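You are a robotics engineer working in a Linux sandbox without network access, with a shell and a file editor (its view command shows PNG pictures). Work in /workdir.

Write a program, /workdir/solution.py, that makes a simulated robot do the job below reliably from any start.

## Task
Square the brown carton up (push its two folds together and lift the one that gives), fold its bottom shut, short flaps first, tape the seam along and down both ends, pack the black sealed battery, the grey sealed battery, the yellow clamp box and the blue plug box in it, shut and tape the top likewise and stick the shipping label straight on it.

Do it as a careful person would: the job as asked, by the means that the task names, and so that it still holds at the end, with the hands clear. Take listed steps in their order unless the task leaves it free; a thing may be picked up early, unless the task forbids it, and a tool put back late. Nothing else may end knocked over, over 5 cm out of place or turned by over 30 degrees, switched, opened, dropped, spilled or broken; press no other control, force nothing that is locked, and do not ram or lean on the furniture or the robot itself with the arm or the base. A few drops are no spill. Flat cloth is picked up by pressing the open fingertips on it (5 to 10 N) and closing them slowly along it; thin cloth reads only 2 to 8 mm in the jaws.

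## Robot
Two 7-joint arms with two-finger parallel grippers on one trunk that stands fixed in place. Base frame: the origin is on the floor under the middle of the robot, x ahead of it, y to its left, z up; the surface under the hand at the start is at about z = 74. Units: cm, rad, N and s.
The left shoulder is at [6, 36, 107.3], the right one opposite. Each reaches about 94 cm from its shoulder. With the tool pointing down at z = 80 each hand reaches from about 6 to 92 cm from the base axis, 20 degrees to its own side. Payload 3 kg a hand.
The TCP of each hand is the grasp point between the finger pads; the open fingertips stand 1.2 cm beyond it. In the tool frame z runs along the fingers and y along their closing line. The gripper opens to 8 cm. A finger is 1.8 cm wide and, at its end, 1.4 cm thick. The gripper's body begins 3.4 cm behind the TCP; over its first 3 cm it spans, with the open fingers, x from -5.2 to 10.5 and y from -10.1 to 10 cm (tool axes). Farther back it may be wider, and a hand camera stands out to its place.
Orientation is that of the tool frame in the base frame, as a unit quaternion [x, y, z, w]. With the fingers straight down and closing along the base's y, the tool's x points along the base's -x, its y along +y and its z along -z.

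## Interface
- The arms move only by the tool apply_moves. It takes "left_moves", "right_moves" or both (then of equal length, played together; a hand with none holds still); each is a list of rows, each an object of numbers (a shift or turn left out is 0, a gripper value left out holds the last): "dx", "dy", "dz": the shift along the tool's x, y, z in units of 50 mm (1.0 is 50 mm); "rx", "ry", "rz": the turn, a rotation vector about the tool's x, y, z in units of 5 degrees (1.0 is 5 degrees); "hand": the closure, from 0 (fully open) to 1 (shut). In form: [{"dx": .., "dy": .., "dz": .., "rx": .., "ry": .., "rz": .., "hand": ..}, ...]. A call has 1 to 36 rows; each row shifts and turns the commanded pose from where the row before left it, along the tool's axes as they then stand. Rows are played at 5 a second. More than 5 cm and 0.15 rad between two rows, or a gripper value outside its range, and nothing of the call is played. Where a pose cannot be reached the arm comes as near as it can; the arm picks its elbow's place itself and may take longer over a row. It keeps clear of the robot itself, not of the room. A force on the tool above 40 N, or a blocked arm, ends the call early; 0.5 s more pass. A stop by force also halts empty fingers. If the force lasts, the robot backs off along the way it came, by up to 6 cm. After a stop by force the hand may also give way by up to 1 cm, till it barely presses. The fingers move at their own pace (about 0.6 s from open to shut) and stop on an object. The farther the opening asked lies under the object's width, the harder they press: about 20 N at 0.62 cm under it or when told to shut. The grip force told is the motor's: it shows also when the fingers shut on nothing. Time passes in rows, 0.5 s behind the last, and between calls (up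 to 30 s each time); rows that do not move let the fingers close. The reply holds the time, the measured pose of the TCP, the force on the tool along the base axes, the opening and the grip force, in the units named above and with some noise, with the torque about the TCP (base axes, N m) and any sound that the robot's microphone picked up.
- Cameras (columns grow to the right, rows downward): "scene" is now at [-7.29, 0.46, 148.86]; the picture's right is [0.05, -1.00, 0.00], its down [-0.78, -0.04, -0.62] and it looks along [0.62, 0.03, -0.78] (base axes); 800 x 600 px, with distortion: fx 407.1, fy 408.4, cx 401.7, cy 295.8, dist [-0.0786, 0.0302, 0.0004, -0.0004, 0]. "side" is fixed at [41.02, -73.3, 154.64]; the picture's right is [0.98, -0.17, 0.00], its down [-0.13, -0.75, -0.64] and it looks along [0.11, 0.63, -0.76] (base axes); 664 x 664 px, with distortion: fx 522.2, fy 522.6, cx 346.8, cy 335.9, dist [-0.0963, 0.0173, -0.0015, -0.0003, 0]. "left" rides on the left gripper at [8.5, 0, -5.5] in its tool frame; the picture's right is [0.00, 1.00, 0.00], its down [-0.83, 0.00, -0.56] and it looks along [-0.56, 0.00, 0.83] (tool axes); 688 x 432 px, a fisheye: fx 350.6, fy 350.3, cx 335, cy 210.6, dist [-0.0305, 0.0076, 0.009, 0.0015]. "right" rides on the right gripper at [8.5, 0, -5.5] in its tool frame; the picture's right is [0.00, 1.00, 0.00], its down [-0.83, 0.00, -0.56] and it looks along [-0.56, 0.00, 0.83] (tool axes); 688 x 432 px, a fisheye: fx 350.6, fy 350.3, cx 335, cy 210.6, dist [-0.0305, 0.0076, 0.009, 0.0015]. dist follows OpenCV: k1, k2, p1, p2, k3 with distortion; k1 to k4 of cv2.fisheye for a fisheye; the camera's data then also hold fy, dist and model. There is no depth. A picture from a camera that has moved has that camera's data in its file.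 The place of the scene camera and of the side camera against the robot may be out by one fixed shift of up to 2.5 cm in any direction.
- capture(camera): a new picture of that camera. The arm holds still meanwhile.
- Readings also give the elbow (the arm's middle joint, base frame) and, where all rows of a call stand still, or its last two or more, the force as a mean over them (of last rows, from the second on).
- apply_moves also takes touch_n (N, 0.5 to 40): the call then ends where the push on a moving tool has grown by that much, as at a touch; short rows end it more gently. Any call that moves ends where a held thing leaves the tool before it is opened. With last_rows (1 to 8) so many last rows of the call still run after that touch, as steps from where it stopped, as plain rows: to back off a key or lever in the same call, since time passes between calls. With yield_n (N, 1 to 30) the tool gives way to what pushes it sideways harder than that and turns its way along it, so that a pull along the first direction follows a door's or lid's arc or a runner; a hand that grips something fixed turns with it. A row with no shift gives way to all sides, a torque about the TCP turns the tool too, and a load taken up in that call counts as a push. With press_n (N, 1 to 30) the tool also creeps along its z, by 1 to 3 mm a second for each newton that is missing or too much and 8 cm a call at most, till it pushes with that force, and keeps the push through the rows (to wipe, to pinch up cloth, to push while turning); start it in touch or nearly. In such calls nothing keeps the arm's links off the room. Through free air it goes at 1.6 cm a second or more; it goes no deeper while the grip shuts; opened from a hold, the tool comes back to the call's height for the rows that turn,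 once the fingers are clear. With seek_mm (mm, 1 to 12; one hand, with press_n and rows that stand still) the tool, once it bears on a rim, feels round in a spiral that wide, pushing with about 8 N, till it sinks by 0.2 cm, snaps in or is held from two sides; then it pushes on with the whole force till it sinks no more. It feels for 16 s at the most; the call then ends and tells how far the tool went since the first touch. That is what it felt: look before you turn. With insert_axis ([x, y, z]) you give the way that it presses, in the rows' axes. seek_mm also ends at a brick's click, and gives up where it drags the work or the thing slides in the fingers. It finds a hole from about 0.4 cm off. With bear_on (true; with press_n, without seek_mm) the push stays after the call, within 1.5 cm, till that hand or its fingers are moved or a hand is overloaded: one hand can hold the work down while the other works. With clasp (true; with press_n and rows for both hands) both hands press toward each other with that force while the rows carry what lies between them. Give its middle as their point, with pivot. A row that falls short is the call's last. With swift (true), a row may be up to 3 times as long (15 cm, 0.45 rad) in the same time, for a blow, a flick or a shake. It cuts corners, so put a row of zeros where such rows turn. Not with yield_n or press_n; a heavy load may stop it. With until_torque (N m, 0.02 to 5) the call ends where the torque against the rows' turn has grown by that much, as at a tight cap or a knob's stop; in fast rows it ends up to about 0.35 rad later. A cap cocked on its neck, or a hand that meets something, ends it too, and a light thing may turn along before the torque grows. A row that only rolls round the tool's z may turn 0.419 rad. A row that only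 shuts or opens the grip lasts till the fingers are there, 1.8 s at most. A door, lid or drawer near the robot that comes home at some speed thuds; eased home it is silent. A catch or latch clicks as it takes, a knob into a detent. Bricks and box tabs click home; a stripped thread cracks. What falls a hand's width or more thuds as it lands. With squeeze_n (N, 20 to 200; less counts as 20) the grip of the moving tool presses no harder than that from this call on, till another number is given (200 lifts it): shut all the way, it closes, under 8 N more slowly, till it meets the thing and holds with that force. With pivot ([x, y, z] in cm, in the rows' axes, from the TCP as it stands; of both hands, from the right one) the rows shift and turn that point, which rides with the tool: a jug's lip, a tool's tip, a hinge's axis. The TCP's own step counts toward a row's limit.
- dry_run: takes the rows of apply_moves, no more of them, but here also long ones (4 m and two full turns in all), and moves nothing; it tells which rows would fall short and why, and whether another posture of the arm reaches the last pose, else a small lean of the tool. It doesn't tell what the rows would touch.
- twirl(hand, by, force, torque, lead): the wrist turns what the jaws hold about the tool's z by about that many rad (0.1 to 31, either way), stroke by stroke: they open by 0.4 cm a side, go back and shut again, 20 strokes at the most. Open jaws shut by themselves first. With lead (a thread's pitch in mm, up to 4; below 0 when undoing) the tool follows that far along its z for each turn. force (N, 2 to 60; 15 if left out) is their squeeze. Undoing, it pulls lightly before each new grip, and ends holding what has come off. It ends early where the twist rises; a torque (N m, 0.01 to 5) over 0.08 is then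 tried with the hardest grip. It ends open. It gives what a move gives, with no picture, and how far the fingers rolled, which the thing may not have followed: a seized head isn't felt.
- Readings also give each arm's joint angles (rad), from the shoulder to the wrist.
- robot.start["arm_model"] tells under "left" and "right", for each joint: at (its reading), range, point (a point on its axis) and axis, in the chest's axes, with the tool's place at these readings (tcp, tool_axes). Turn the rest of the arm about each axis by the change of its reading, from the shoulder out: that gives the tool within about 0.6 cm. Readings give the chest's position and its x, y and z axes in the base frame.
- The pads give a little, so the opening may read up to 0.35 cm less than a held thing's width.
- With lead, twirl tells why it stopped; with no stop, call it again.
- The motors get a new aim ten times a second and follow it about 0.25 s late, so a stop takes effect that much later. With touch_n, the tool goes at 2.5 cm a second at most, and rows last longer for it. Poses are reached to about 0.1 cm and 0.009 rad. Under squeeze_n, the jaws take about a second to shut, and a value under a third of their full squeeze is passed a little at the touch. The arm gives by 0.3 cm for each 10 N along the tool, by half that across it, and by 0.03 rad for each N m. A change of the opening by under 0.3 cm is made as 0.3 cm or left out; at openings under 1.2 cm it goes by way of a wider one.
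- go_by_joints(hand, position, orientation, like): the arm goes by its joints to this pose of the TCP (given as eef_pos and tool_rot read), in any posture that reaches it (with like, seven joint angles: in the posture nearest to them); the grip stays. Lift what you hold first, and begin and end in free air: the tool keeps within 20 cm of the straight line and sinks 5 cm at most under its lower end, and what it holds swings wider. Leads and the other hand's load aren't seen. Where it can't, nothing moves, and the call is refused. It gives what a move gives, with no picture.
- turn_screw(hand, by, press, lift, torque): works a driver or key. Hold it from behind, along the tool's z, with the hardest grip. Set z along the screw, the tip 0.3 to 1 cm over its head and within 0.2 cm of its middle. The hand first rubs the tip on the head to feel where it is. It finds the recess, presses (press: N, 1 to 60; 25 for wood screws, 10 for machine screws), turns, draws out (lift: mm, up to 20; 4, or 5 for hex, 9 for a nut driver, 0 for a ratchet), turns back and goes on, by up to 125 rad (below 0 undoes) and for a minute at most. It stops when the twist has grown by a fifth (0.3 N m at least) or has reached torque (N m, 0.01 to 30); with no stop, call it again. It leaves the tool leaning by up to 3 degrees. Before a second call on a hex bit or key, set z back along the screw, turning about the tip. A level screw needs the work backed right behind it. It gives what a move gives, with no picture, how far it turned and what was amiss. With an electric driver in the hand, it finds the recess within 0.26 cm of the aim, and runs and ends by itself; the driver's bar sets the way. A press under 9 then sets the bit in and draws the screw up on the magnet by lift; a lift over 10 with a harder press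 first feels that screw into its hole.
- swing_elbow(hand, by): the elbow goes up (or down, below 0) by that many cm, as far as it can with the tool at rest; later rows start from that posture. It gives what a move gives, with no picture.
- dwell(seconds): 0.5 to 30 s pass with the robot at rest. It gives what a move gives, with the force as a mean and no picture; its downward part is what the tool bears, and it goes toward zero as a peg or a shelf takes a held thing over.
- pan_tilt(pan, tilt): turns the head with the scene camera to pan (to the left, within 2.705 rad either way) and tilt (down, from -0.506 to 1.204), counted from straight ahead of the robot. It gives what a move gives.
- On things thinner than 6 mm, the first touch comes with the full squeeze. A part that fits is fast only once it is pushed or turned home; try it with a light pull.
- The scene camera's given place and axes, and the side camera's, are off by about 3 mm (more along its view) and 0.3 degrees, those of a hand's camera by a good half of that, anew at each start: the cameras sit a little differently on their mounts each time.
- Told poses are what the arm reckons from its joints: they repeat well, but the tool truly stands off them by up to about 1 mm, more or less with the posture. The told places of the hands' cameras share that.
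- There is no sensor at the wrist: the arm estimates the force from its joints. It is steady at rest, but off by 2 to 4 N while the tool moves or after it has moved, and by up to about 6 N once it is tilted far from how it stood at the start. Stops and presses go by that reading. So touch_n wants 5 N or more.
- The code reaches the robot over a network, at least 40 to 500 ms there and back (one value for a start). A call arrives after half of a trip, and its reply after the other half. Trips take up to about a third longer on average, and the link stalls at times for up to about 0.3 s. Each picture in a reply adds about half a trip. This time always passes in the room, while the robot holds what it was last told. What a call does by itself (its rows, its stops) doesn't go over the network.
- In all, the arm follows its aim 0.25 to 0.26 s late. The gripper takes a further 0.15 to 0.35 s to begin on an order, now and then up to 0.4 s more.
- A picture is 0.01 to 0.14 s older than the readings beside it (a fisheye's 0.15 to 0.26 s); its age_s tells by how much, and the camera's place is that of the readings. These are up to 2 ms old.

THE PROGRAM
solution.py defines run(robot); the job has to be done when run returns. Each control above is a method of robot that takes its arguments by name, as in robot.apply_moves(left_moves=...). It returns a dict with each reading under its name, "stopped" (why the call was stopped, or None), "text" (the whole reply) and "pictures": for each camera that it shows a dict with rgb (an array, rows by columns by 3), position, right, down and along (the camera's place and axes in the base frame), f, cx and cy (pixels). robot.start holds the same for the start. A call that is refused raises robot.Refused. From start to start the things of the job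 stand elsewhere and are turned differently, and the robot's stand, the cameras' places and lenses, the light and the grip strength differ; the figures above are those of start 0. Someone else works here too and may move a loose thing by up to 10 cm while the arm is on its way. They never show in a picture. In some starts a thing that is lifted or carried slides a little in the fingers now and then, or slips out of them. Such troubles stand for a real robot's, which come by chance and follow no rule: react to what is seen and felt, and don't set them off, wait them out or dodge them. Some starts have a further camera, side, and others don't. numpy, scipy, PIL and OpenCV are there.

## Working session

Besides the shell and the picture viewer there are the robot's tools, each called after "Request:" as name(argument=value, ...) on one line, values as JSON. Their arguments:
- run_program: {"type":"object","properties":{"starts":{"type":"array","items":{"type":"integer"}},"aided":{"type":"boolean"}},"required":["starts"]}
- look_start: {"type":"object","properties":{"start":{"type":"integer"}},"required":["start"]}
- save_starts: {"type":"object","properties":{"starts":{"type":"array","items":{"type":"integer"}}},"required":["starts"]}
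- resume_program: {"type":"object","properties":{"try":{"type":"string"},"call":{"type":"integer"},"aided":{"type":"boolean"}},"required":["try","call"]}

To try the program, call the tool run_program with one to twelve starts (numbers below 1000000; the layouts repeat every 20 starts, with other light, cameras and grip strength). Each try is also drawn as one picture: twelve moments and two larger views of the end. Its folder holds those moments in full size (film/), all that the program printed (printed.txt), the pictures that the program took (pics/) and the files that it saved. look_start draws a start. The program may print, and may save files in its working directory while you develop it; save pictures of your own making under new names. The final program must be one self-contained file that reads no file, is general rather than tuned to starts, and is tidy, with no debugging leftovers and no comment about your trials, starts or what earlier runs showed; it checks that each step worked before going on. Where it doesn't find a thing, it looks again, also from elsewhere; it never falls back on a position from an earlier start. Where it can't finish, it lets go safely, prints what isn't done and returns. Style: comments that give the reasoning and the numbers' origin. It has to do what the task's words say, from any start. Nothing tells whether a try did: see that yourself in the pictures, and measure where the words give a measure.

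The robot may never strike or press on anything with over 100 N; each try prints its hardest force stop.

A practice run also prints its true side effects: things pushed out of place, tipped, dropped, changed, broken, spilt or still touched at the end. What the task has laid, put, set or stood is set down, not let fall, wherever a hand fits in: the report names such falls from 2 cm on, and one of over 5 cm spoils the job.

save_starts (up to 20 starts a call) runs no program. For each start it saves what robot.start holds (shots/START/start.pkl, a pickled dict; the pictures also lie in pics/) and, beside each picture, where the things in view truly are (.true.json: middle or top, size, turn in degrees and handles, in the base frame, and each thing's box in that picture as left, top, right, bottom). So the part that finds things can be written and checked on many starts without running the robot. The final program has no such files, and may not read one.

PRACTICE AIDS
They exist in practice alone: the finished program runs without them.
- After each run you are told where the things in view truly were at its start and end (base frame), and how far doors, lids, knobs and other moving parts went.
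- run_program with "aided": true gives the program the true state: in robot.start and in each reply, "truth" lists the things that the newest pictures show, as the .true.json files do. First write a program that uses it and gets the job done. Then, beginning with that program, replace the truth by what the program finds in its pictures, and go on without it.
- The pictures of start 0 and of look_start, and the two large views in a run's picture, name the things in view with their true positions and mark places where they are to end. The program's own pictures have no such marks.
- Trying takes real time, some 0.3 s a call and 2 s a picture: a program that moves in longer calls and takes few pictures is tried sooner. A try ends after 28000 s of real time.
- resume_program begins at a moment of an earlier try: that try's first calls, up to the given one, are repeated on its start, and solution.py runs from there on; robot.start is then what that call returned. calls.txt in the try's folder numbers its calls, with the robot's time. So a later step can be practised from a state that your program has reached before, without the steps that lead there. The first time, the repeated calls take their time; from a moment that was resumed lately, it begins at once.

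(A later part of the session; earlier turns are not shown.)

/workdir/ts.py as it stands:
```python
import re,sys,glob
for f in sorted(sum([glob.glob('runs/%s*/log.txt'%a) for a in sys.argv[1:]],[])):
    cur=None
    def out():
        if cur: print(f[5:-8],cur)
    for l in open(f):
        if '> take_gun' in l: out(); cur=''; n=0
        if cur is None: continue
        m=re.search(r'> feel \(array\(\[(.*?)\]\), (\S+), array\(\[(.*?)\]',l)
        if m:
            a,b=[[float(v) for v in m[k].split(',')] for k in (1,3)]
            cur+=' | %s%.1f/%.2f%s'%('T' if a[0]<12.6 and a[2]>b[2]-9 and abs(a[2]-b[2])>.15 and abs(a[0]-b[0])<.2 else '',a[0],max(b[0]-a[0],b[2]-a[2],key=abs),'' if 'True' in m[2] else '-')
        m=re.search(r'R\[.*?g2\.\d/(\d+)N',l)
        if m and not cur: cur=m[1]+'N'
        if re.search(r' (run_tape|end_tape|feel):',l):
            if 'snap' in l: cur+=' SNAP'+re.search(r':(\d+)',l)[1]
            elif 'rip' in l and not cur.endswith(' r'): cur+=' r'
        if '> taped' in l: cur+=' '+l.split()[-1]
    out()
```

Request:
run_program(starts=[141,143,145,146,148,153,155,158], aided=true)

```text
start 141: the program ran to its end; ended at 1006 s after 448 calls; force stops 0; side effects: none; picture: runs/120_start141/film.png
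truly, at the start (base frame, cm): brown carton middle [43.1, 8.4, 74.2], turned -83.0 degrees; black sealed battery middle [45.0, 26.8, 76.9], turned -179.0 degrees; brown carton inside top [38.7, 7.8, 82.8], turned -83.0 degrees; grey sealed battery middle [37.6, 39.5, 76.9], turned 81.0 degrees; yellow clamp box middle [63.9, 15.5, 76.0], turned 167.0 degrees; blue plug box middle [64.9, 40.4, 76.2], turned 139.0 degrees; shipping label middle [63.0, -34.0, 81.5], turned -91.0 degrees; brown carton back wall middle [45.1, -8.5, 75.2], turned to 178.0 degrees (shut 90.0, open 0.0); brown carton back top flap middle [54.5, -7.4, 75.2], turned to 0.0 degrees (shut 90.0, open 0.0); brown carton right wall middle [45.6, -12.0, 74.5], turned to 2.0 degrees (shut 90.0, open 0.0); brown carton right top flap middle [54.5, -10.9, 74.5], turned to -0.0 degrees (shut 90.0, open 0.0); brown carton back bottom flap middle [35.8, -9.6, 75.2], turned to 0.0 degrees (shut 90.0, open 0.0); brown carton front top flap middle [52.4, 9.5, 74.2], turned to 0.0 degrees (shut 90.0, open 0.0); brown carton right bottom flap middle [36.6, -13.1, 74.5], turned to -0.0 degrees (shut 90.0, open 0.0); brown carton left wall middle [42.7, 11.8, 74.9], turned to 2.0 degrees (shut 90.0, open 0.0); brown carton left top flap middle [51.6, 12.9, 74.9], turned to 0.0 degrees (shut 90.0, open 0.0)
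truly, at the end (base frame, cm): brown carton middle [50.4, 15.6, 79.2], turned 0.0 degrees; black sealed battery middle [45.6, 3.8, 77.6], turned 91.0 degrees; brown carton inside top [50.4, 6.9, 74.8], turned 0.0 degrees; yellow clamp box middle [60.1, 3.8, 76.7], turned 91.0 degrees; blue plug box middle [41.2, 3.8, 77.0], turned 91.0 degrees; shipping label middle [51.3, 3.0, 84.5], turned -90.0 degrees; red tape gun middle [39.6, -35.1, 76.9], turned 33.0 degrees; label feeder middle [65.6, -34.0, 77.7], turned -91.0 degrees; brown carton front top flap middle [50.4, 11.2, 84.3], turned to 90.2 degrees (shut 90.0, open 0.0); brown carton left top flap middle [42.7, 6.9, 83.9], turned to 89.9 degrees (shut 90.0, open 0.0)
truly, parts that move: brown carton back wall turns from 90 (shut) to 0 (open) degrees: 178 at the start, 45 to 178 on the way, 91.1 at the end; brown carton back top flap turns from 90 (shut) to 0 (open) degrees: 0 at the start, -71.5 to 90.3 on the way, 90.1 at the end; brown carton right wall turns from 90 (shut) to 0 (open) degrees: 2 at the start, 2 to 135 on the way, 88.9 at the end; brown carton right top flap turns from 90 (shut) to 0 (open) degrees: -0 at the start, -0 to 115.7 on the way, 89.9 at the end; brown carton back bottom flap turns from 90 (shut) to 0 (open) degrees: 0 at the start, -63.5 to 90.3 on the way, 90 at the end; brown carton front top flap turns from 90 (shut) to 0 (open) degrees: 0 at the start, -2.5 to 90.3 on the way, 90.2 at the end; brown carton right bottom flap turns from 90 (shut) to 0 (open) degrees: -0 at the start, -0 to 114.8 on the way, 89.7 at the end; brown carton left wall turns from 90 (shut) to 0 (open) degrees: 2 at the start, 2 to 135 on the way, 88.9 at the end

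start 143: the program ran to its end; ended at 973 s after 426 calls; force stops 0; side effects: none; picture: runs/120_start143/film.png
truly, at the start (base frame, cm): brown carton middle [39.1, 5.9, 74.2], turned -95.0 degrees; black sealed battery middle [68.8, 19.3, 76.9], turned -55.0 degrees; brown carton inside top [34.7, 6.2, 82.8], turned -95.0 degrees; grey sealed battery middle [32.9, 28.0, 76.9], turned -74.0 degrees; yellow clamp box middle [42.6, 33.9, 76.0], turned -144.0 degrees; blue plug box middle [55.4, 25.1, 76.2], turned -166.0 degrees; shipping label middle [61.1, -36.6, 81.5], turned -86.0 degrees; brown carton back top flap middle [47.0, -11.9, 75.2], turned to 0.0 degrees (shut 90.0, open 0.0); brown carton right top flap middle [46.3, -15.4, 74.5], turned to -0.0 degrees (shut 90.0, open 0.0); brown carton back wall middle [37.7, -11.1, 75.2], turned to 178.0 degrees (shut 90.0, open 0.0); brown carton front top flap middle [48.5, 5.0, 74.2], turned to 0.0 degrees (shut 90.0, open 0.0); brown carton left top flap middle [48.4, 8.6, 74.9], turned to 0.0 degrees (shut 90.0, open 0.0); brown carton right wall middle [37.4, -14.6, 74.5], turned to 2.0 degrees (shut 90.0, open 0.0); brown carton left wall middle [39.5, 9.4, 74.9], turned to 2.0 degrees (shut 90.0, open 0.0); brown carton back bottom flap middle [28.3, -10.3, 75.2], turned to 0.0 degrees (shut 90.0, open 0.0); brown carton right bottom flap middle [28.4, -13.8, 74.5], turned to -0.0 degrees (shut 90.0, open 0.0)
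truly, at the end (base frame, cm): brown carton middle [51.7, 15.6, 79.2], turned -1.0 degrees; black sealed battery middle [46.6, 4.3, 77.6], turned -89.0 degrees; brown carton inside top [51.6, 6.9, 74.8], turned -1.0 degrees; grey sealed battery middle [53.2, 4.2, 77.2], turned -91.0 degrees; yellow clamp box middle [61.2, 3.4, 76.7], turned 89.0 degrees; blue plug box middle [42.2, 4.2, 77.0], turned 91.0 degrees; shipping label middle [52.1, 3.0, 84.5], turned -91.0 degrees; red tape gun middle [40.5, -41.8, 76.9], turned 34.0 degrees; label feeder middle [63.7, -36.4, 77.7], turned -86.0 degrees; brown carton front top flap middle [51.6, 11.2, 84.3], turned to 90.2 degrees (shut 90.0, open 0.0); brown carton left top flap middle [43.9, 7.1, 83.9], turned to 89.9 degrees (shut 90.0, open 0.0)
truly, parts that move: brown carton back top flap turns from 90 (shut) to 0 (open) degrees: 0 at the start, -70.2 to 90.3 on the way, 90.1 at the end; brown carton right top flap turns from 90 (shut) to 0 (open) degrees: -0 at the start, -0 to 113.8 on the way, 89.9 at the end; brown carton back wall turns from 90 (shut) to 0 (open) degrees: 178 at the start, 45.5 to 178 on the way, 91.8 at the end; brown carton front top flap turns from 90 (shut) to 0 (open) degrees: 0 at the start, -1.6 to 90.3 on the way, 90.2 at the end; brown carton left top flap turns from 90 (shut) to 0 (open) degrees: 0 at the start, 0 to 113.4 on the way, 89.9 at the end; brown carton right wall turns from 90 (shut) to 0 (open) degrees: 2 at the start, 2 to 134.5 on the way, 88.2 at the end; brown carton left wall turns from 90 (shut) to 0 (open) degrees: 2 at the start, 2 to 134.5 on the way, 88.2 at the end; brown carton back bottom flap turns from 90 (shut) to 0 (open) degrees: 0 at the start, -63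 to 90.3 on the way, 90 at the end

start 145: the program ran to its end; ended at 983 s after 400 calls; force stops 0; side effects: none; picture: runs/120_start145/film.png
truly, at the start (base frame, cm): brown carton middle [49.0, 13.3, 74.2], turned -86.0 degrees; black sealed battery middle [53.5, 33.4, 76.9], turned 175.0 degrees; brown carton inside top [44.5, 13.0, 82.8], turned -86.0 degrees; grey sealed battery middle [73.4, 32.6, 76.9], turned -49.0 degrees; yellow clamp box middle [46.4, 51.3, 76.0], turned 40.0 degrees; blue plug box middle [70.5, 16.9, 76.2], turned -33.0 degrees; shipping label middle [70.5, -25.0, 81.5], turned -90.0 degrees; brown carton back bottom flap middle [40.7, -4.2, 75.2], turned to 0.0 degrees (shut 90.0, open 0.0); brown carton right bottom flap middle [41.4, -7.7, 74.5], turned to -0.0 degrees (shut 90.0, open 0.0); brown carton back wall middle [50.1, -3.6, 75.2], turned to 178.0 degrees (shut 90.0, open 0.0); brown carton right wall middle [50.3, -7.2, 74.5], turned to 2.0 degrees (shut 90.0, open 0.0); brown carton back top flap middle [59.5, -3.0, 75.2], turned to 0.0 degrees (shut 90.0, open 0.0); brown carton front bottom flap middle [39.6, 12.7, 74.2], turned to 0.0 degrees (shut 90.0, open 0.0); brown carton right top flap middle [59.3, -6.5, 74.5], turned to -0.0 degrees (shut 90.0, open 0.0); brown carton left bottom flap middle [39.8, 16.2, 74.9], turned to 0.0 degrees (shut 90.0, open 0.0); brown carton left wall middle [48.8, 16.8, 74.9], turned to 2.0 degrees (shut 90.0, open 0.0)
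truly, at the end (base frame, cm): brown carton middle [51.7, 15.4, 79.2], turned 0.0 degrees; black sealed battery middle [46.6, 3.9, 77.6], turned 90.0 degrees; brown carton inside top [51.6, 6.7, 74.8], turned 0.0 degrees; grey sealed battery middle [53.2, 3.9, 77.2], turned -90.0 degrees; yellow clamp box middle [61.2, 3.3, 76.7], turned -91.0 degrees; blue plug box middle [42.2, 3.8, 77.0], turned -90.0 degrees; shipping label middle [52.1, 2.5, 84.5], turned -90.0 degrees; red tape gun middle [49.2, -31.4, 76.9], turned 34.0 degrees; brown carton front top flap middle [51.7, 11.1, 84.3], turned to 90.2 degrees (shut 90.0, open 0.0); brown carton left top flap middle [44.0, 6.9, 83.9], turned to 89.9 degrees (shut 90.0, open 0.0)
truly, parts that move: brown carton back bottom flap turns from 90 (shut) to 0 (open) degrees: 0 at the start, -63.9 to 90.3 on the way, 90 at the end; brown carton right bottom flap turns from 90 (shut) to 0 (open) degrees: -0 at the start, -0 to 114.5 on the way, 89.7 at the end; brown carton back wall turns from 90 (shut) to 0 (open) degrees: 178 at the start, 45.3 to 178 on the way, 91.4 at the end; brown carton right wall turns from 90 (shut) to 0 (open) degrees: 2 at the start, 2 to 134.7 on the way, 88.6 at the end; brown carton back top flap turns from 90 (shut) to 0 (open) degrees: 0 at the start, -71.6 to 90.3 on the way, 90.1 at the end; brown carton front bottom flap turns from 90 (shut) to 0 (open) degrees: 0 at the start, -0.4 to 90.3 on the way, 90 at the end; brown carton right top flap turns from 90 (shut) to 0 (open) degrees: -0 at the start, -0 to 114.3 on the way, 89.9 at the end; brown carton left bottom flap turns from 90 (shut) to 0 (open) degrees: 0 at the start, 0 to 113.9 on the way, 89.7 at the end

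start 146: the program ran to its end; ended at 999 s after 439 calls; force stops 0; side effects: none; picture: runs/120_start146/film.png
truly, at the start (base frame, cm): black sealed battery middle [41.8, 24.7, 76.9], turned -150.0 degrees; brown carton inside top [62.5, 0.5, 82.8], turned -169.0 degrees; grey sealed battery middle [49.1, 36.1, 76.9], turned 26.0 degrees; yellow clamp box middle [71.0, 17.2, 76.0], turned -66.0 degrees; blue plug box middle [64.8, 41.3, 76.2], turned 56.0 degrees; shipping label middle [70.5, -35.0, 81.5], turned -90.0 degrees; brown carton back wall middle [46.6, -7.1, 75.2], turned to 178.0 degrees (shut 90.0, open 0.0); brown carton back top flap middle [48.4, -16.3, 75.2], turned to 0.0 degrees (shut 90.0, open 0.0); brown carton right wall middle [43.2, -7.7, 74.5], turned to 2.0 degrees (shut 90.0, open 0.0); brown carton right top flap middle [44.8, -16.5, 74.5], turned to -0.0 degrees (shut 90.0, open 0.0); brown carton front top flap middle [65.1, -13.2, 74.2], turned to 0.0 degrees (shut 90.0, open 0.0); brown carton back bottom flap middle [44.9, 2.2, 75.2], turned to 0.0 degrees (shut 90.0, open 0.0); brown carton left wall middle [66.8, -3.3, 74.9], turned to 2.0 degrees (shut 90.0, open 0.0); brown carton left top flap middle [68.4, -12.1, 74.9], turned to 0.0 degrees (shut 90.0, open 0.0); brown carton right bottom flap middle [41.5, 1.1, 74.5], turned to -0.0 degrees (shut 90.0, open 0.0); brown carton front bottom flap middle [61.6, 5.3, 74.2], turned to 0.0 degrees (shut 90.0, open 0.0)
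truly, at the end (base frame, cm): brown carton middle [51.3, 15.5, 79.2], turned 0.0 degrees; black sealed battery middle [46.4, 4.1, 77.6], turned 92.0 degrees; brown carton inside top [51.3, 6.9, 74.8], turned 0.0 degrees; grey sealed battery middle [52.8, 4.2, 77.2], turned -90.0 degrees; yellow clamp box middle [60.7, 3.6, 76.7], turned -90.0 degrees; blue plug box middle [42.0, 4.0, 77.0], turned 92.0 degrees; shipping label middle [52.3, 3.0, 84.5], turned -91.0 degrees; red tape gun middle [50.3, -41.1, 76.9], turned 33.0 degrees; brown carton front top flap middle [51.3, 11.2, 84.3], turned to 90.2 degrees (shut 90.0, open 0.0); brown carton left top flap middle [43.8, 7.0, 83.9], turned to 89.9 degrees (shut 90.0, open 0.0)
truly, parts that move: brown carton back wall turns from 90 (shut) to 0 (open) degrees: 178 at the start, 45 to 178 on the way, 92 at the end; brown carton back top flap turns from 90 (shut) to 0 (open) degrees: 0 at the start, -71.5 to 90.3 on the way, 90.1 at the end; brown carton right wall turns from 90 (shut) to 0 (open) degrees: 2 at the start, 2 to 135 on the way, 88 at the end; brown carton right top flap turns from 90 (shut) to 0 (open) degrees: -0 at the start, -0.1 to 114.4 on the way, 89.9 at the end; brown carton front top flap turns from 90 (shut) to 0 (open) degrees: 0 at the start, -1.7 to 90.3 on the way, 90.2 at the end; brown carton back bottom flap turns from 90 (shut) to 0 (open) degrees: 0 at the start, -63.2 to 90.3 on the way, 90 at the end; brown carton left wall turns from 90 (shut) to 0 (open) degrees: 2 at the start, 2 to 135 on the way, 88 at the end; brown carton left top flap turns from 90 (shut) to 0 (open) degrees: 0 at the start, -0.2 to 113.6 on the way, 89.9 at the end

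start 148: the program ran to its end; ended at 943 s after 433 calls; force stops 0; side effects: none; picture: runs/120_start148/film.png
truly, at the start (base frame, cm): black sealed battery middle [48.1, 28.0, 76.9], turned 173.0 degrees; brown carton inside top [65.8, 16.6, 82.8], turned -162.0 degrees; grey sealed battery middle [83.5, 40.0, 76.9], turned 170.0 degrees; yellow clamp box middle [64.0, 36.5, 76.0], turned -4.0 degrees; blue plug box middle [46.2, 44.4, 76.2], turned 9.0 degrees; shipping label middle [77.0, -22.1, 81.5], turned -92.0 degrees; brown carton back top flap middle [53.9, -1.8, 75.2], turned to 0.0 degrees (shut 90.0, open 0.0); brown carton right top flap middle [50.5, -2.5, 74.5], turned to -0.0 degrees (shut 90.0, open 0.0); brown carton back wall middle [51.0, 7.1, 75.2], turned to 178.0 degrees (shut 90.0, open 0.0); brown carton right wall middle [47.7, 6.0, 74.5], turned to 2.0 degrees (shut 90.0, open 0.0); brown carton right bottom flap middle [44.9, 14.6, 74.5], turned to -0.0 degrees (shut 90.0, open 0.0); brown carton back bottom flap middle [48.1, 16.0, 75.2], turned to 0.0 degrees (shut 90.0, open 0.0); brown carton front top flap middle [70.1, 3.5, 74.2], turned to 0.0 degrees (shut 90.0, open 0.0); brown carton left top flap middle [73.3, 4.9, 74.9], turned to 0.0 degrees (shut 90.0, open 0.0); brown carton left wall middle [70.5, 13.5, 74.9], turned to 2.0 degrees (shut 90.0, open 0.0); brown carton front bottom flap middle [64.2, 21.3, 74.2], turned to 0.0 degrees (shut 90.0, open 0.0)
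truly, at the end (base frame, cm): brown carton middle [52.2, 15.4, 79.2], turned -1.0 degrees; black sealed battery middle [46.9, 3.8, 77.6], turned 91.0 degrees; brown carton inside top [52.1, 6.7, 74.8], turned -1.0 degrees; grey sealed battery middle [53.3, 4.1, 77.2], turned 91.0 degrees; yellow clamp box middle [61.5, 3.7, 76.7], turned -90.0 degrees; blue plug box middle [42.5, 3.6, 77.0], turned -89.0 degrees; shipping label middle [51.5, 2.8, 84.5], turned -89.0 degrees; red tape gun middle [58.2, -41.5, 76.9], turned 11.0 degrees; brown carton front top flap middle [52.2, 11.1, 84.3], turned to 90.2 degrees (shut 90.0, open 0.0); brown carton left top flap middle [44.4, 6.9, 83.9], turned to 89.9 degrees (shut 90.0, open 0.0)
truly, parts that move: brown carton back top flap turns from 90 (shut) to 0 (open) degrees: 0 at the start, -71.2 to 90.3 on the way, 90.1 at the end; brown carton right top flap turns from 90 (shut) to 0 (open) degrees: -0 at the start, -0.1 to 114 on the way, 89.9 at the end; brown carton back wall turns from 90 (shut) to 0 (open) degrees: 178 at the start, 45.1 to 178 on the way, 90.9 at the end; brown carton right wall turns from 90 (shut) to 0 (open) degrees: 2 at the start, 2 to 134.9 on the way, 89.1 at the end; brown carton right bottom flap turns from 90 (shut) to 0 (open) degrees: -0 at the start, -0 to 115.3 on the way, 89.7 at the end; brown carton back bottom flap turns from 90 (shut) to 0 (open) degrees: 0 at the start, -63.5 to 90.3 on the way, 90 at the end; brown carton front top flap turns from 90 (shut) to 0 (open) degrees: 0 at the start, -1.9 to 90.3 on the way, 90.2 at the end; brown carton left top flap turns from 90 (shut) to 0 (open) degrees: 0 at the start, 0 to 113.5 on the way, 89.9 at the end

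start 153: the program ran to its end; ended at 903 s after 427 calls; force stops 0; side effects: none; picture: runs/120_start153/film.png
truly, at the start (base frame, cm): brown carton middle [36.8, 6.6, 74.2], turned -91.0 degrees; black sealed battery middle [50.5, 41.9, 76.9], turned 51.0 degrees; brown carton inside top [32.3, 6.7, 82.8], turned -91.0 degrees; grey sealed battery middle [60.7, 35.0, 76.9], turned 50.0 degrees; yellow clamp box middle [38.6, 38.9, 76.0], turned 98.0 degrees; blue plug box middle [64.2, 11.9, 76.2], turned 13.0 degrees; shipping label middle [60.5, -35.0, 81.5], turned -90.0 degrees; brown carton back top flap middle [45.8, -10.5, 75.2], turned to 0.0 degrees (shut 90.0, open 0.0); brown carton back wall middle [36.4, -10.4, 75.2], turned to 178.0 degrees (shut 90.0, open 0.0); carton leaflet middle [82.9, -10.0, 87.3], turned -90.0 degrees; brown carton front top flap middle [46.2, 6.4, 74.2], turned to 0.0 degrees (shut 90.0, open 0.0); label feeder middle [63.1, -35.0, 77.7], turned -90.0 degrees; brown carton left top flap middle [45.8, 10.0, 74.9], turned to 0.0 degrees (shut 90.0, open 0.0); brown carton back bottom flap middle [27.1, -10.2, 75.2], turned to 0.0 degrees (shut 90.0, open 0.0); brown carton left wall middle [36.8, 10.1, 74.9], turned to 2.0 degrees (shut 90.0, open 0.0); red tape gun middle [39.5, -40.6, 76.9], turned 35.0 degrees
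truly, at the end (base frame, cm): brown carton middle [51.8, 15.5, 79.2], turned 0.0 degrees; black sealed battery middle [47.0, 4.1, 77.6], turned 91.0 degrees; brown carton inside top [51.8, 6.8, 74.8], turned 0.0 degrees; grey sealed battery middle [53.6, 4.0, 77.2], turned 90.0 degrees; yellow clamp box middle [61.6, 4.0, 76.7], turned 91.0 degrees; blue plug box middle [42.6, 4.0, 77.0], turned -89.0 degrees; shipping label middle [51.3, 2.8, 84.5], turned -91.0 degrees; red tape gun middle [39.8, -40.9, 76.9], turned 34.0 degrees; label feeder middle [63.1, -35.0, 77.7], turned -90.0 degrees; brown carton front top flap middle [51.8, 11.2, 84.3], turned to 90.2 degrees (shut 90.0, open 0.0); brown carton left top flap middle [44.2, 6.9, 83.9], turned to 89.9 degrees (shut 90.0, open 0.0)
truly, parts that move: brown carton back top flap turns from 90 (shut) to 0 (open) degrees: 0 at the start, -71.6 to 90.3 on the way, 90.1 at the end; brown carton back wall turns from 90 (shut) to 0 (open) degrees: 178 at the start, 45.5 to 178 on the way, 91.7 at the end; brown carton front top flap turns from 90 (shut) to 0 (open) degrees: 0 at the start, -3.9 to 90.3 on the way, 90.2 at the end; brown carton left top flap turns from 90 (shut) to 0 (open) degrees: 0 at the start, 0 to 113.1 on the way, 89.9 at the end; brown carton back bottom flap turns from 90 (shut) to 0 (open) degrees: 0 at the start, -62.9 to 90.3 on the way, 90 at the end; brown carton left wall turns from 90 (shut) to 0 (open) degrees: 2 at the start, 2 to 134.5 on the way, 88.3 at the end; brown carton left bottom flap turns from 90 (shut) to 0 (open) degrees: 0 at the start, 0 to 114.6 on the way, 89.7 at the end; brown carton front bottom flap turns from 90 (shut) to 0 (open) degrees: 0 at the start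, -0.3 to 90.3 on the way, 90 at the end

start 155: the program ran to its end; ended at 905 s after 420 calls; force stops 0; side effects: none; picture: runs/120_start155/film.png
truly, at the start (base frame, cm): brown carton middle [46.3, 2.1, 74.2], turned -61.0 degrees; black sealed battery middle [42.8, 24.6, 76.9], turned -86.0 degrees; brown carton inside top [42.4, 0.0, 82.8], turned -61.0 degrees; grey sealed battery middle [62.0, 25.5, 76.9], turned -92.0 degrees; yellow clamp box middle [71.5, 12.0, 76.0], turned 63.0 degrees; blue plug box middle [52.3, 36.7, 76.2], turned 149.0 degrees; shipping label middle [67.6, -39.8, 81.5], turned -93.0 degrees; brown carton back top flap middle [62.8, -8.2, 75.2], turned to 0.0 degrees (shut 90.0, open 0.0); brown carton back wall middle [54.5, -12.7, 75.2], turned to 178.0 degrees (shut 90.0, open 0.0); brown carton back bottom flap middle [46.3, -17.3, 75.2], turned to 0.0 degrees (shut 90.0, open 0.0); brown carton front top flap middle [54.5, 6.7, 74.2], turned to 0.0 degrees (shut 90.0, open 0.0); carton leaflet middle [90.7, -10.6, 87.3], turned -95.0 degrees; brown carton left top flap middle [52.5, 9.6, 74.9], turned to 0.0 degrees (shut 90.0, open 0.0); brown carton left wall middle [44.6, 5.2, 74.9], turned to 2.0 degrees (shut 90.0, open 0.0); brown carton front bottom flap middle [38.1, -2.4, 74.2], turned to 0.0 degrees (shut 90.0, open 0.0); label feeder middle [70.2, -39.9, 77.7], turned -93.0 degrees
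truly, at the end (base frame, cm): brown carton middle [51.9, 15.5, 79.2], turned 0.0 degrees; black sealed battery middle [46.6, 3.8, 77.6], turned -90.0 degrees; brown carton inside top [51.9, 6.8, 74.8], turned 0.0 degrees; grey sealed battery middle [52.9, 4.1, 77.2], turned -91.0 degrees; yellow clamp box middle [60.8, 3.5, 76.7], turned 89.0 degrees; blue plug box middle [42.1, 4.0, 77.0], turned 90.0 degrees; shipping label middle [51.5, 2.9, 84.5], turned -92.0 degrees; red tape gun middle [44.5, -47.8, 76.9], turned 30.0 degrees; brown carton front top flap middle [51.9, 11.1, 84.3], turned to 90.2 degrees (shut 90.0, open 0.0); label feeder middle [70.2, -39.9, 77.7], turned -93.0 degrees; brown carton left top flap middle [44.0, 6.8, 83.9], turned to 89.9 degrees (shut 90.0, open 0.0)
truly, parts that move: brown carton back top flap turns from 90 (shut) to 0 (open) degrees: 0 at the start, -71.4 to 90.3 on the way, 90.1 at the end; brown carton back wall turns from 90 (shut) to 0 (open) degrees: 178 at the start, 45.6 to 178 on the way, 90.2 at the end; brown carton back bottom flap turns from 90 (shut) to 0 (open) degrees: 0 at the start, -63.4 to 90.3 on the way, 90 at the end; brown carton front top flap turns from 90 (shut) to 0 (open) degrees: 0 at the start, -1.4 to 90.3 on the way, 90.2 at the end; brown carton left top flap turns from 90 (shut) to 0 (open) degrees: 0 at the start, 0 to 113.7 on the way, 89.9 at the end; brown carton left wall turns from 90 (shut) to 0 (open) degrees: 2 at the start, 2 to 134.4 on the way, 89.8 at the end; brown carton front bottom flap turns from 90 (shut) to 0 (open) degrees: 0 at the start, 0 to 90.3 on the way, 90 at the end; brown carton left bottom flap turns from 90 (shut) to 0 (open) degrees: 0 at the start,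 0 to 114.6 on the way, 89.7 at the end

start 158: the program ran to its end; ended at 896 s after 411 calls; force stops 0; side effects: none; picture: runs/120_start158/film.png
truly, at the start (base frame, cm): brown carton middle [58.0, -1.5, 74.2], turned -90.0 degrees; black sealed battery middle [76.7, 7.6, 76.9], turned 119.0 degrees; brown carton inside top [53.5, -1.5, 82.8], turned -90.0 degrees; grey sealed battery middle [54.9, 14.9, 76.9], turned -11.0 degrees; yellow clamp box middle [67.5, 37.4, 76.0], turned -178.0 degrees; blue plug box middle [45.4, 18.7, 76.2], turned 90.0 degrees; shipping label middle [75.5, -40.0, 81.5], turned -90.0 degrees; brown carton back bottom flap middle [48.6, -18.5, 75.2], turned to 0.0 degrees (shut 90.0, open 0.0); brown carton right bottom flap middle [49.0, -22.0, 74.5], turned to -0.0 degrees (shut 90.0, open 0.0); brown carton back wall middle [58.0, -18.5, 75.2], turned to 178.0 degrees (shut 90.0, open 0.0); brown carton front bottom flap middle [48.6, -1.5, 74.2], turned to 0.0 degrees (shut 90.0, open 0.0); brown carton back top flap middle [67.4, -18.5, 75.2], turned to 0.0 degrees (shut 90.0, open 0.0); brown carton left bottom flap middle [49.0, 2.0, 74.9], turned to 0.0 degrees (shut 90.0, open 0.0); brown carton left wall middle [58.0, 2.0, 74.9], turned to 2.0 degrees (shut 90.0, open 0.0); red tape gun middle [54.5, -45.6, 76.9], turned 35.0 degrees; brown carton front top flap middle [67.4, -1.5, 74.2], turned to 0.0 degrees (shut 90.0, open 0.0)
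truly, at the end (base frame, cm): brown carton middle [51.8, 15.0, 79.2], turned 0.0 degrees; black sealed battery middle [46.7, 3.6, 77.6], turned 91.0 degrees; brown carton inside top [51.8, 6.4, 74.8], turned 0.0 degrees; grey sealed battery middle [53.2, 3.7, 77.2], turned -90.0 degrees; yellow clamp box middle [61.2, 3.6, 76.7], turned 90.0 degrees; blue plug box middle [42.3, 3.7, 77.0], turned 91.0 degrees; shipping label middle [52.4, 1.9, 84.5], turned -91.0 degrees; red tape gun middle [53.9, -45.9, 76.9], turned 34.0 degrees; brown carton front top flap middle [51.8, 10.7, 84.3], turned to 90.2 degrees (shut 90.0, open 0.0); brown carton left top flap middle [44.1, 6.5, 83.9], turned to 89.9 degrees (shut 90.0, open 0.0)
truly, parts that move: brown carton back bottom flap turns from 90 (shut) to 0 (open) degrees: 0 at the start, -63.3 to 90.3 on the way, 90 at the end; brown carton right bottom flap turns from 90 (shut) to 0 (open) degrees: -0 at the start, -0 to 114.7 on the way, 89.7 at the end; brown carton back wall turns from 90 (shut) to 0 (open) degrees: 178 at the start, 45.5 to 178 on the way, 91.4 at the end; brown carton front bottom flap turns from 90 (shut) to 0 (open) degrees: 0 at the start, -0.3 to 90.3 on the way, 90 at the end; brown carton back top flap turns from 90 (shut) to 0 (open) degrees: 0 at the start, -71.4 to 90.3 on the way, 90.1 at the end; brown carton left bottom flap turns from 90 (shut) to 0 (open) degrees: 0 at the start, 0 to 113.9 on the way, 89.7 at the end; brown carton left wall turns from 90 (shut) to 0 (open) degrees: 2 at the start, 2 to 134.5 on the way, 88.6 at the end; brown carton front top flap turns from 90 (shut) to 0 (open) degrees: 0 at the start, -2.4 to 90.3 on the way, 90.2 at the end
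```

```bash
cd /workdir; ./ls_ 120 190
```

```text
## 120_start141 0
TROUBLE Trouble('a pose is out of reach') ['run_tape:1003', 'start_tape:968', 'go:1300', 'go:-590']
# label 0.25993331788363594 0.9047619047619048
## 120_start143 0
# label -0.34757013018141514 0.6857142857142857
## 120_start145 0
# label 0.12070180847660608 0.8857142857142857
## 120_start146 0
 > still_there (False, 'blue plug box', (68.5, 47.2, 55.2 deg), (8.0, 4.5, 4.5), '[68.5, 47.0, 76.2] 55.0 t0')
# label -0.14950242032639405 0.5769230769230769
## 120_start148 0
 63.4 pick:317 L[63.7,36.5,84.7] F[2,0,0] g3.8 !! row 4 (left hand): the held thing left the tool
# label 1.369903940036167 0.7924528301886793
## 120_start153 0
 > still_there (False, 'black sealed battery', (71.6, 39.9, 89.5 deg), (9.7, 4.3, 5.2), '[71.5, 39.9, 76.9] 90.0 t0')
# label -1.0244004143127972 0.9716981132075472
## 120_start155 0
 620.6 pick:317 L[68.8,41.9,85.9] F[1,-1,0] g0.0 !! row 4 (left hand): the held thing left the tool
# label -1.3459820449978914 0.5619047619047619
## 120_start158 0
# label -0.624888370154094 0.8557692307692307
```

```bash
cd /workdir && python3 ts.py 120; python3 tl3.py 120 2>&1 | tail -20; grep -n "TROUBLE" -B8 -A12 runs/120_start141/printed.txt | cut -c1-260; tail -3 runs/120_start1*/printed.txt | cut -c1-150 | grep -v "^$" | head -40
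```

```text
120_start141 28N | 13.4/0.33 | 12.5/0.65 r | T11.8/0.29 r | -12.7/-0.44- r SNAP1042 True
120_start141 27N
120_start141 27N | 13.3/0.27 r | 12.4/0.48- r | T11.7/0.33 r | -12.8/-0.55- SNAP1038 SNAP1042 True
120_start143 23N | 13.5/0.18 | 12.6/0.43- r | T11.8/0.28 r | -12.7/-0.33- r SNAP1048 True
120_start143 23N | 13.6/0.19 r | 12.7/0.50 r | T11.9/0.35 r | -12.6/-0.48- SNAP1038 SNAP1042 True
120_start145 41N | 13.5/0.22 | 12.9/0.73 r | T11.9/0.22 r | -12.7/-0.61 r SNAP1042 True
120_start145 41N | 13.7/0.22 r | 13.3/0.55 r | T12.0/0.37 r | -13.0/-0.62 SNAP1038 SNAP1042 True
120_start146 31N | 13.5/0.20 | 12.9/0.52 r | T11.8/0.33 r | -12.8/-0.49 r SNAP1042 True
120_start146 31N | 13.4/0.31 r | 13.1/0.63 r | T11.9/0.38 r | -13.3/-0.44 SNAP1038 SNAP1042 True
120_start148 43N | 13.5/0.33 | 12.9/0.83 r | T11.9/0.26 r | -12.9/-0.49 r SNAP1042 True
120_start148 42N | 13.4/0.38 r | 13.0/0.70 r | T11.8/0.32 r | -13.0/-0.54 SNAP1038 r SNAP1042 True
120_start153 30N | 13.5/0.29 | 12.6/0.61 r | T11.9/0.26 r | -12.6/-0.46 r SNAP1042 True
120_start153 31N | 13.5/0.26 r | 13.1/0.57 r | T11.8/0.47 r | -12.9/-0.50 SNAP1038 SNAP1042 True
120_start155 34N | 13.6/0.22 | 13.2/0.56 r | T11.9/0.25 r | -12.9/-0.51 r SNAP1042 True
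120_start155 34N | 13.6/0.21 r | 13.2/0.56 r | T11.9/0.27 r | -12.9/-0.59 SNAP1038 r SNAP1042 True
120_start158 43N | 13.7/0.32 | 13.3/0.67 r | T12.1/0.25 r | -12.4/-0.54 r SNAP1042 True
120_start158 43N | 13.4/0.62 r | 13.0/0.99 r | 12.1/0.33 r | T-13.0/-0.52 SNAP1038 SNAP1042 True
120_start146 bottom far  ends at [6.1]
120_start146 bottom near ends at [6.9]
120_start146 top    far  ends at []
120_start146 top    near ends at []
120_start148 bottom far  ends at [6.3]
120_start148 bottom near ends at [6.5]
120_start148 top    far  ends at []
120_start148 top    near ends at []
120_start153 bottom far  ends at [6.]
120_start153 bottom near ends at [6.4]
120_start153 top    far  ends at []
120_start153 top    near ends at []
120_start155 bottom far  ends at [5.7]
120_start155 bottom near ends at [6.8]
120_start155 top    far  ends at []
120_start155 top    near ends at []
120_start158 bottom far  ends at [5.8]
120_start158 bottom near ends at [6.4]
120_start158 top    far  ends at []
120_start158 top    near ends at []tail: option used in invalid context -- 3
```

```bash
cd /workdir && ls runs/120_start141/; grep -n "TROUBLE" -B7 -A10 runs/120_start141/log.txt 2>/dev/null | cut -c1-300; cat lg2; cat tl3.py | head -40
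```

```text
calls.txt
film
film.png
log.txt
pics
pics.jsonl
printed.txt
solution.py
steps.jsonl
408- 802.7 run_tape:999 L[43.9,7.1,92.9] F[0,-0,1] g8.0 B[50.6,7.0,74.8]/0 Gh[0.0,-0.0,0.0]/33/t0 ft=53 kt=51 lt=88 rt=88 w=88 J[1.3,0.0,-0.5,2.6,1.6,0.0,-1.7]  
409- 805.2 run_tape:1000 L[43.6,7.0,86.5] F[1,0,7] g8.0 B[50.6,7.0,74.8]/0 Gh[0.0,-0.0,0.0]/33/t0 ft=85 kt=85 w=88 J[1.3,0.2,-0.6,2.5,2.1,0.2,-2.2]  
410- 806.9 run_tape:1001 L[43.7,6.9,85.9] F[-2,5,10] g8.0 B[50.6,7.0,74.8]/0 Gh[0.0,-0.0,0.0]/33/t0 w=88  
411- 806.9 gun_in_han:918 PIC ['right']
412-       > gun_in_hand [-0.8  0. ]
413- 810.2 start_tape:967 R[38.3,-38.0,86.9] F[0,-2,-5] g2.2/27N B[50.6,7.0,74.8]/0 w=88  
414- 811.6 start_tape:968 R[41.6,-33.4,88.3] F[-0,-1,-3] g2.2/28N  J[-0.9,0.4,1.0,2.3,2.9,-0.6,-3.5]   right hand orow 3 (row 3: joint 5, 6 at its end (1 is at the shoulder); short by 1.2 cm and 0.07 rad)
415:TROUBLE Trouble('a pose is out of reach') ['run_tape:1003', 'start_tape:968', 'go:1300', 'go:-590']
416- 812.5 let_go:102 L[43.8,6.8,86.0] F[-4,7,13] g8.0 R[41.6,-33.5,88.3] F[0,-2,-4] g2.2/28N   
417- 813.8 let_go:103 L[41.8,9.2,90.5] F[1,0,-1] g8.0 B[50.6,7.0,74.8]/0 ft=53 kt=53 lt=88 rt=88 w=88  
418- 817.6 park:127 L[41.8,41.8,109.6] F[0,0,-2] g8.0 B[50.6,7.0,74.8]/0 ft=53 kt=53 lt=88 w=88 J[0.0,-0.6,-0.2,2.6,-0.1,1.2,-0.8]  
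419- 818.9 return_gun:903 R[40.4,-28.5,89.6] F[1,-2,-3] g2.2/27N B[50.6,7.0,74.8]/0 Gh[0.0,-0.1,0.0]/23/t12 ft=53 kt=53 lt=88 w=88 J[-1.0,0.4,1.2,2.4,2.9,-0.6,-3.1]   right hand orow 3 (row 3: joint 5, 6 at its end (1 is at the shoulder); short by 2.6 cm and 0.14 rad)
420- 820.2 let_go:102 L[41.9,41.8,109.6] F[2,1,0] g8.0 R[40.4,-28.5,89.6] F[0,-2,0] g4.7 B[50.6,7.0,74.8]/0 ft=53 kt=53 lt=88 w=88  
421- 821.1 let_go:103 R[40.3,-28.7,90.3] F[0,-2,-0] g4.7  J[-1.1,0.4,1.3,2.4,2.9,-0.6,-3.1]   right hand orow 1 (row 1: joint 5, 6 at its end (1 is at the shoulder); short by 0.7 cm and 0.017 rad)
422- 822.8 park:127 R[40.2,-28.8,91.4] F[0,-2,0] g8.0  J[-1.1,0.4,1.4,2.4,2.9,-0.6,-3.1]   right hand orow 1 (row 1: joint 5, 6 at its end (1 is at the shoulder); short by 2.9 cm and 0.017 rad)
423- 827.6 park:129 L[41.9,41.7,109.6] F[3,1,1] g8.0 R[42.0,-42.0,110.0] F[1,-2,-1] g8.0 B[50.6,7.0,74.8]/0 ft=53 lt=88 J[0.0,-0.6,-0.2,2.6,-0.1,1.2,-0.8][-0.1,-0.6,-0.1,2.6,-0.1,1.2,-0.9]  
424- 830.3 watch:137 L[44.4,25.2,113.1] F[2,4,-2] g8.0 R[44.1,-11.1,113.2] F[0,-2,0] g8.0 B[50.6,7.0,74.8]/0 ft=53 kt=53 lt=88 rt=88 w=88 J[0.4,-0.6,-0.1,2.6,-0.1,1.0,-1.2][0.4,-0.5,0.2,2.4,0.0,0.9,-1.0]  
425- 830.3 watch:139 PIC ['left']
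#!/bin/bash
d=$(ls -d runs/* | tail -1); [ -n "$1" ] && d=$(ls -d runs/$1* | tail -1)
grep -v "PIC\|park\|watch\|look_aro\|reaches\|refine\|let_go" $d/log.txt | sed 's/J\[[^]]*\]//g; s/ [fklr][bt]=[-0-9]*//g; s/B\[[^]]*\]\/[-0-9]*//; s/  */ /g' | cut -c1-${2:-140}
# tape contrast profiles down the walls in the taped() pictures
exec(open('fs.py').read().split("if __name__")[0])
import os
def pic(f):
    d=json.load(open(f[:-4]+'.json')); d['rgb']=cv2.imread(f)[...,::-1].copy(); return d
def hv(f,gap=8):
    d=pic(f); A=np.array([d['right'],d['down'],d['along']]).T@np.array([[0,1,0],[-.8268,0,-.5625],[-.5625,0,.8268]]); return View(d,hand=(A,gap))
for pre in sys.argv[1:]:
  for d in sorted(glob.glob('runs/'+pre+'*')):
    if not os.path.exists(d+'/pics.jsonl'): continue
    P=[json.loads(l) for l in open(d+'/pics.jsonl')]; F=sorted(glob.glob(d+'/pics/*.png'),key=lambda f:int(os.path.basename(f).split('_')[0]))[-len(P):]
    for f,p in zip(F,P):
        if not p['at'].startswith('taped'): continue
        st=_load(p['state']); box=st['box']; top=st['crease']+1.5*BOARD; end=SIDE[p['cam'][0]]; v=hv(f)
        def prof(line):
            o=[]
            for ys in ((-1.2,-.6,0,.6,1.2),(-4.4,-3.8,3.8,4.4)):
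                uv=v.project(box.point([V(*[l for l in line]).reshape(-1,3)+y*Y for y in ys]))
                o.append(np.array([sample(m,uv).mean(0) for m in (v.red,v.yellow)]))
            return o[0]-o[1]
        zs=np.arange(1.5,9.4,.1); w=prof([(end*(LONG+BOARD/2),0,top-z) for z in zs])[0]
        on=w>w[:10].mean()/2
        print(d[5:].ljust(12),'bottom' if st['crease']>15 else 'top   ','far ' if end>0 else 'near','ends at',np.round(zs[1:][on[1:]!=on[:-1]],1))
```

```bash
cd /workdir && sed -n '372,414p' runs/120_start141/log.txt | sed 's/ [fklr][bt]=[-0-9]*//g; s/B\[[^]]*\]\/[-0-9]*//; s/  */ /g' | cut -c1-210; sed -n 60,160p p3_job.py
```

```text
 713.2 fold:678 L[47.0,31.2,102.0] F[3,-1,0] g0.0 R[55.1,7.4,82.4] F[2,-1,3] g0.0 
 716.1 fold:679 R[56.6,7.4,96.5] F[1,-2,0] g0.0 
 718.7 fold:676 R[38.9,7.5,94.5] F[1,-0,1] g0.0 w=88 
 724.2 fold:677 R[47.1,7.5,82.5] F[-1,-2,8] g0.0 w=88 
 728.0 fold:678 L[47.0,31.2,102.0] F[0,-0,1] g0.0 R[47.1,7.5,82.5] F[-1,-2,8] g0.0 
 730.9 fold:679 R[45.4,7.5,96.3] F[0,-1,0] g0.0 w=88 
 732.8 fold:681 R[51.0,4.5,90.2] F[0,-1,1] g8.0 
 734.7 fold:682 R[51.0,4.5,85.0] F[0,-3,4] g8.0 
 737.0 fold:683 L[41.9,15.5,94.9] F[2,2,1] g0.0 
 740.0 fold:684 L[41.9,9.7,92.3] F[1,1,10] g0.0 J[0.5,-0.1,0.1,2.8,0.0,0.1,0.0] left hand ourow 11 (row 11: the arm would meet the other arm; short by 0.4 cm and 0.0 rad)
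 742.6 fold:686 R[54.9,-15.3,91.4] F[-0,-2,0] g8.0 w=88 
 744.1 fold:687 L[42.0,9.7,92.2] F[-1,1,7] g0.0 R[54.8,-15.3,91.4] F[-1,-1,0] g2.4 w=88 
 748.0 fold:688 L[41.8,7.1,85.9] F[1,0,9] g0.0 R[54.9,-9.4,87.8] F[1,-2,-0] g2.4 w=88 
 752.7 fold:690 L[41.8,7.1,85.9] F[1,1,9] g0.0 R[54.9,-9.5,87.8] F[1,-2,-0] g2.4 
 756.2 fold:692 L[48.9,10.6,91.5] F[2,1,1] g0.0 w=88 
 758.5 fold:694 L[48.9,10.1,86.0] F[0,2,8] g0.0 w=88 
 760.2 fold:695 L[48.9,10.1,86.0] F[-2,6,16] g0.0 
 765.1 fold:696 R[55.0,4.0,86.2] F[2,-0,5] g2.4 
 771.8 fold:697 L[49.0,10.1,85.9] F[-1,5,15] g0.0 R[55.0,4.0,86.2] F[1,-0,5] g2.4 
 774.9 fold:699 L[48.9,15.8,97.5] F[1,-0,0] g0.0 R[54.9,-3.4,100.2] F[1,-2,1] g2.4 w=88 
 781.3 watch:137 L[43.9,25.0,112.7] F[1,2,-1] g8.0 R[44.1,-11.2,113.0] F[1,-1,0] g8.0 J[0.4,-0.7,-0.1,2.6,-0.1,1.0,-1.2][1.2,-0.5,-0.5,2.4,-0.4,1.0,-0.7] 
 781.3 watch:139 PIC ['left']
 781.3 watch:139 PIC ['right']
 > refine [51. 7.1 -0.1 -2.2 54.9 52.7 89. 89. ] fit 0.94
 > see_box ((51.0, 7.1, -0.1 deg), array([55., 53., 89., 89.]), ' w=88')
=== STEP 8 taping the top
 784.8 park:127 L[41.8,42.0,110.1] F[0,-0,2] g8.0 R[41.9,-42.0,110.0] F[0,-1,1] g8.0 J[0.1,-0.6,-0.2,2.6,-0.1,1.2,-0.8][0.7,-0.8,-0.7,2.5,-0.5,1.3,-0.5] 
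 786.9 park:129 L[41.9,42.0,110.1] F[2,0,1] g8.0 R[42.0,-42.0,110.0] F[0,-2,0] g8.0 J[0.1,-0.6,-0.2,2.6,-0.1,1.2,-0.8][-0.1,-0.6,-0.1,2.6,-0.1,1.2,-0.9] 
 788.9 see_gun:858 R[34.8,-40.4,96.6] F[0,-1,0] g8.0 G[39.6,-34.8,76.9]/34/t0 J[-0.1,-0.5,0.0,2.8,-0.1,1.0,-0.6] 
 788.9 see_gun:860 PIC ['right']
 792.2 take_gun:882 R[36.5,-39.1,81.0] F[0,-1,0] g5.5 G[39.6,-34.8,76.9]/34/t0 J[-0.5,0.1,0.6,2.9,1.4,0.0,-1.8] 
 794.7 take_gun:883 R[36.6,-39.1,76.9] F[1,-2,-0] g5.5 
 796.0 take_gun:884 L[41.8,42.0,110.1] F[1,0,0] g8.0 R[36.7,-39.1,76.9] F[0,-2,-0] g2.7 Gh[-2.0,0.2,0.0]/34/t0 
 798.1 take_gun:885 R[38.9,-37.6,76.9] F[-1,-2,0] g2.7 Gh[0.1,0.1,0.0]/33/t0 w=88 
 799.4 take_gun:886 L[41.8,42.0,110.1] F[1,1,0] g8.0 R[38.9,-37.6,76.9] F[1,-1,-0] g2.2/27N Gh[0.0,-0.0,0.0]/33/t0 w=88 
 > take_gun ((39.7, -34.9, 33.2 deg), '[40.3, -34.5, 76.9] 33.0 t0')
 802.7 run_tape:999 L[43.9,7.1,92.9] F[0,-0,1] g8.0 Gh[0.0,-0.0,0.0]/33/t0 w=88 J[1.3,0.0,-0.5,2.6,1.6,0.0,-1.7] 
 805.2 run_tape:1000 L[43.6,7.0,86.5] F[1,0,7] g8.0 Gh[0.0,-0.0,0.0]/33/t0 w=88 J[1.3,0.2,-0.6,2.5,2.1,0.2,-2.2] 
 806.9 run_tape:1001 L[43.7,6.9,85.9] F[-2,5,10] g8.0 Gh[0.0,-0.0,0.0]/33/t0 w=88 
 806.9 gun_in_han:918 PIC ['right']
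 > gun_in_hand [-0.8 0. ]
 810.2 start_tape:967 R[38.3,-38.0,86.9] F[0,-2,-5] g2.2/27N w=88 
 811.6 start_tape:968 R[41.6,-33.4,88.3] F[-0,-1,-3] g2.2/28N J[-0.9,0.4,1.0,2.3,2.9,-0.6,-3.5] right hand orow 3 (row 3: joint 5, 6 at its end (1 is at the shoulder); short by 1.2 cm and 0.07 rad)

# The gun's handle, its head, and its roll as three boxes.
GUN_PARTS = (((-15.4, -3.1, 0), (-1.6, -0.6, 4.5)), ((8, -6.3, 0), (15.4, 0, 5.8)),
             *(((HUB[0] - a, HUB[1] - b, 0), (HUB[0] + a, HUB[1] + b, 5.8)) for a, b in ((5, 2.1), (3.8, 3.8), (2.1, 5))))
GUN_GRIP = V(-2.85, -1.83, 2.95)    # on the handle, with one finger against the roll
GUN_SLANT = rot(Y, -10)             # of the tool, so that it is the finger's end that bears on the roll
ROLLER = V(-17.05, -3.15, 0)        # the gun's roller in the axes of a tool without that slant
ROLLER_RADIUS = 1.3
# The gun's lean, offset, tip and yaw (see Job.roller). Its frame stands out nearly as far as its roller,
# so on the walls it is turned a little away from them.
ON_FAR_WALL, ON_TOP, ON_NEAR_WALL = (2, 0, 0, -4), (8, 0, 0, 0), (65, 0, 0, 3)
LABEL_AT = V(0, -4.2, 0)            # on one long flap, half a centimetre from the edge


class Job:
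    def __init__(self, robot):
        self.robot, self.arms = robot, Arms(robot)
        self.shift = V(0, 0, 0)     # how far the scene camera stands off its told place
        self.edges = self.flat = self.gun = self.label = self.leaflet = None
        self.items = {}             # the goods that are still on the table
        self.start = self.station = None        # where the flat is squared, and where the carton is worked on
        self.box, self.crease, self.flaps = None, ON_FLAPS, UPRIGHT
        self.filled = math.inf      # the area that the goods in the carton covered at the last look
        self.opened = 0.0           # the angle of the lying carton's short walls
        self.home = None            # where the tape gun lay before it was taken
        self.askew = 0.0            # by how much the tape gun has turned in the jaws
        self.free = HANDS           # the hands that hold no flap
        self.put_back = {}          # for a hand that carries something, how to set that down

    # -------------------------------------------------------------------------- after trouble

    def let_go(self):
        """Sets down what the hands carry and takes them out of the way, an empty hand first."""
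        arms, failures = self.arms, (Trouble, self.robot.Refused)
        arms.settle(*HANDS)
        self.free = HANDS
        for hand in sorted(HANDS, key=lambda hand: hand in self.put_back):
            put_back = self.put_back.pop(hand, None)
            with contextlib.suppress(*failures):
                if put_back and arms.gap(hand) > 1.5:
                    put_back()
            with contextlib.suppress(*failures):
                arms.jaws(min(OPEN, arms.gap(hand) + 2.5), hand)
                arms.one(hand, backed(arms.aim[hand], 6), step=2, may_stop=True)
                self.park([hand])

    def attempt(self, step, look_again, times=3):
        """Runs a step; after trouble the hands let go, and it starts over from a fresh look."""
        for _ in range(times - 1):
            try:
                return step()
            except (Trouble, self.robot.Refused):
                self.let_go()
                look_again()
        return step()

    # -------------------------------------------------------------------------- looking

    def view(self, camera):
        data = self.arms.take(self.robot.capture(camera=camera))['pictures'][camera]
        if camera == 'scene':
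            return View(data, self.shift)
        return View(data, hand=(self.arms.pose(camera)[1], self.arms.gap(camera)))

    def park(self, hands=None):
        """High and wide, where the arms hide nothing from the scene camera and have room to unwind."""
        poses = {hand: (V(42, 42 * SIDE[hand], TABLE + 36), rolled(hand, 45)) for hand in hands or self.free}
        self.arms.travel(36, OPEN, may_stop=True, **poses)
        for hand, pose in poses.items():
            self.arms.unwind(hand, pose)

    def watch(self, middle):
        """Pictures from both sides, 45 degrees from above, with the fingers 8 cm over the tallest flap.

        The scene camera stands in for a hand that is busy.
        """
        between = V(min(middle[0], 58) - 8, np.clip(middle[1], -8, 14), TABLE + 44)
        self.arms.travel(34, OPEN, may_stop=True, **{hand: look_pose(between + 27 * SIDE[hand] * Y, middle, SIDE[hand] * Y)
                                                     for hand in self.free})
        return [self.view(hand if hand in self.free else 'scene') for hand in HANDS]

    def look_around(self):
        """Pictures from one place after another, for as long as the caller wants more."""
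        self.park()
        yield self.view('scene')
        ahead = [(hand, look_pose(V(45, y, TABLE + 46), V(60, y, TABLE), -X))
                 for hand, y in (('left', 30), ('right', -28), ('left', 5), ('left', 55), ('right', -52))]
        behind = [(hand, look_pose(V(67, 5 + 17 * side, TABLE + 44), V(67, 5, TABLE), side * Y)) for hand, side in SIDE.items()]
        for hand, pose in (behind if self.box else []) + ahead:
            if hand in self.free:
                self.arms.travel(34, may_stop=True, **{hand: pose})
                yield self.view(hand)
                self.park()

    def find(self, name, search, first=None, least=0.55):
        """Searches the first picture and, if the thing doesn't fit well there, further ones."""
        best, best_fit = None, 0.0
        for view in itertools.chain([first] if first else [], self.look_around()):
            found, fit = search(view)
            if fit >= least:
                return found
```

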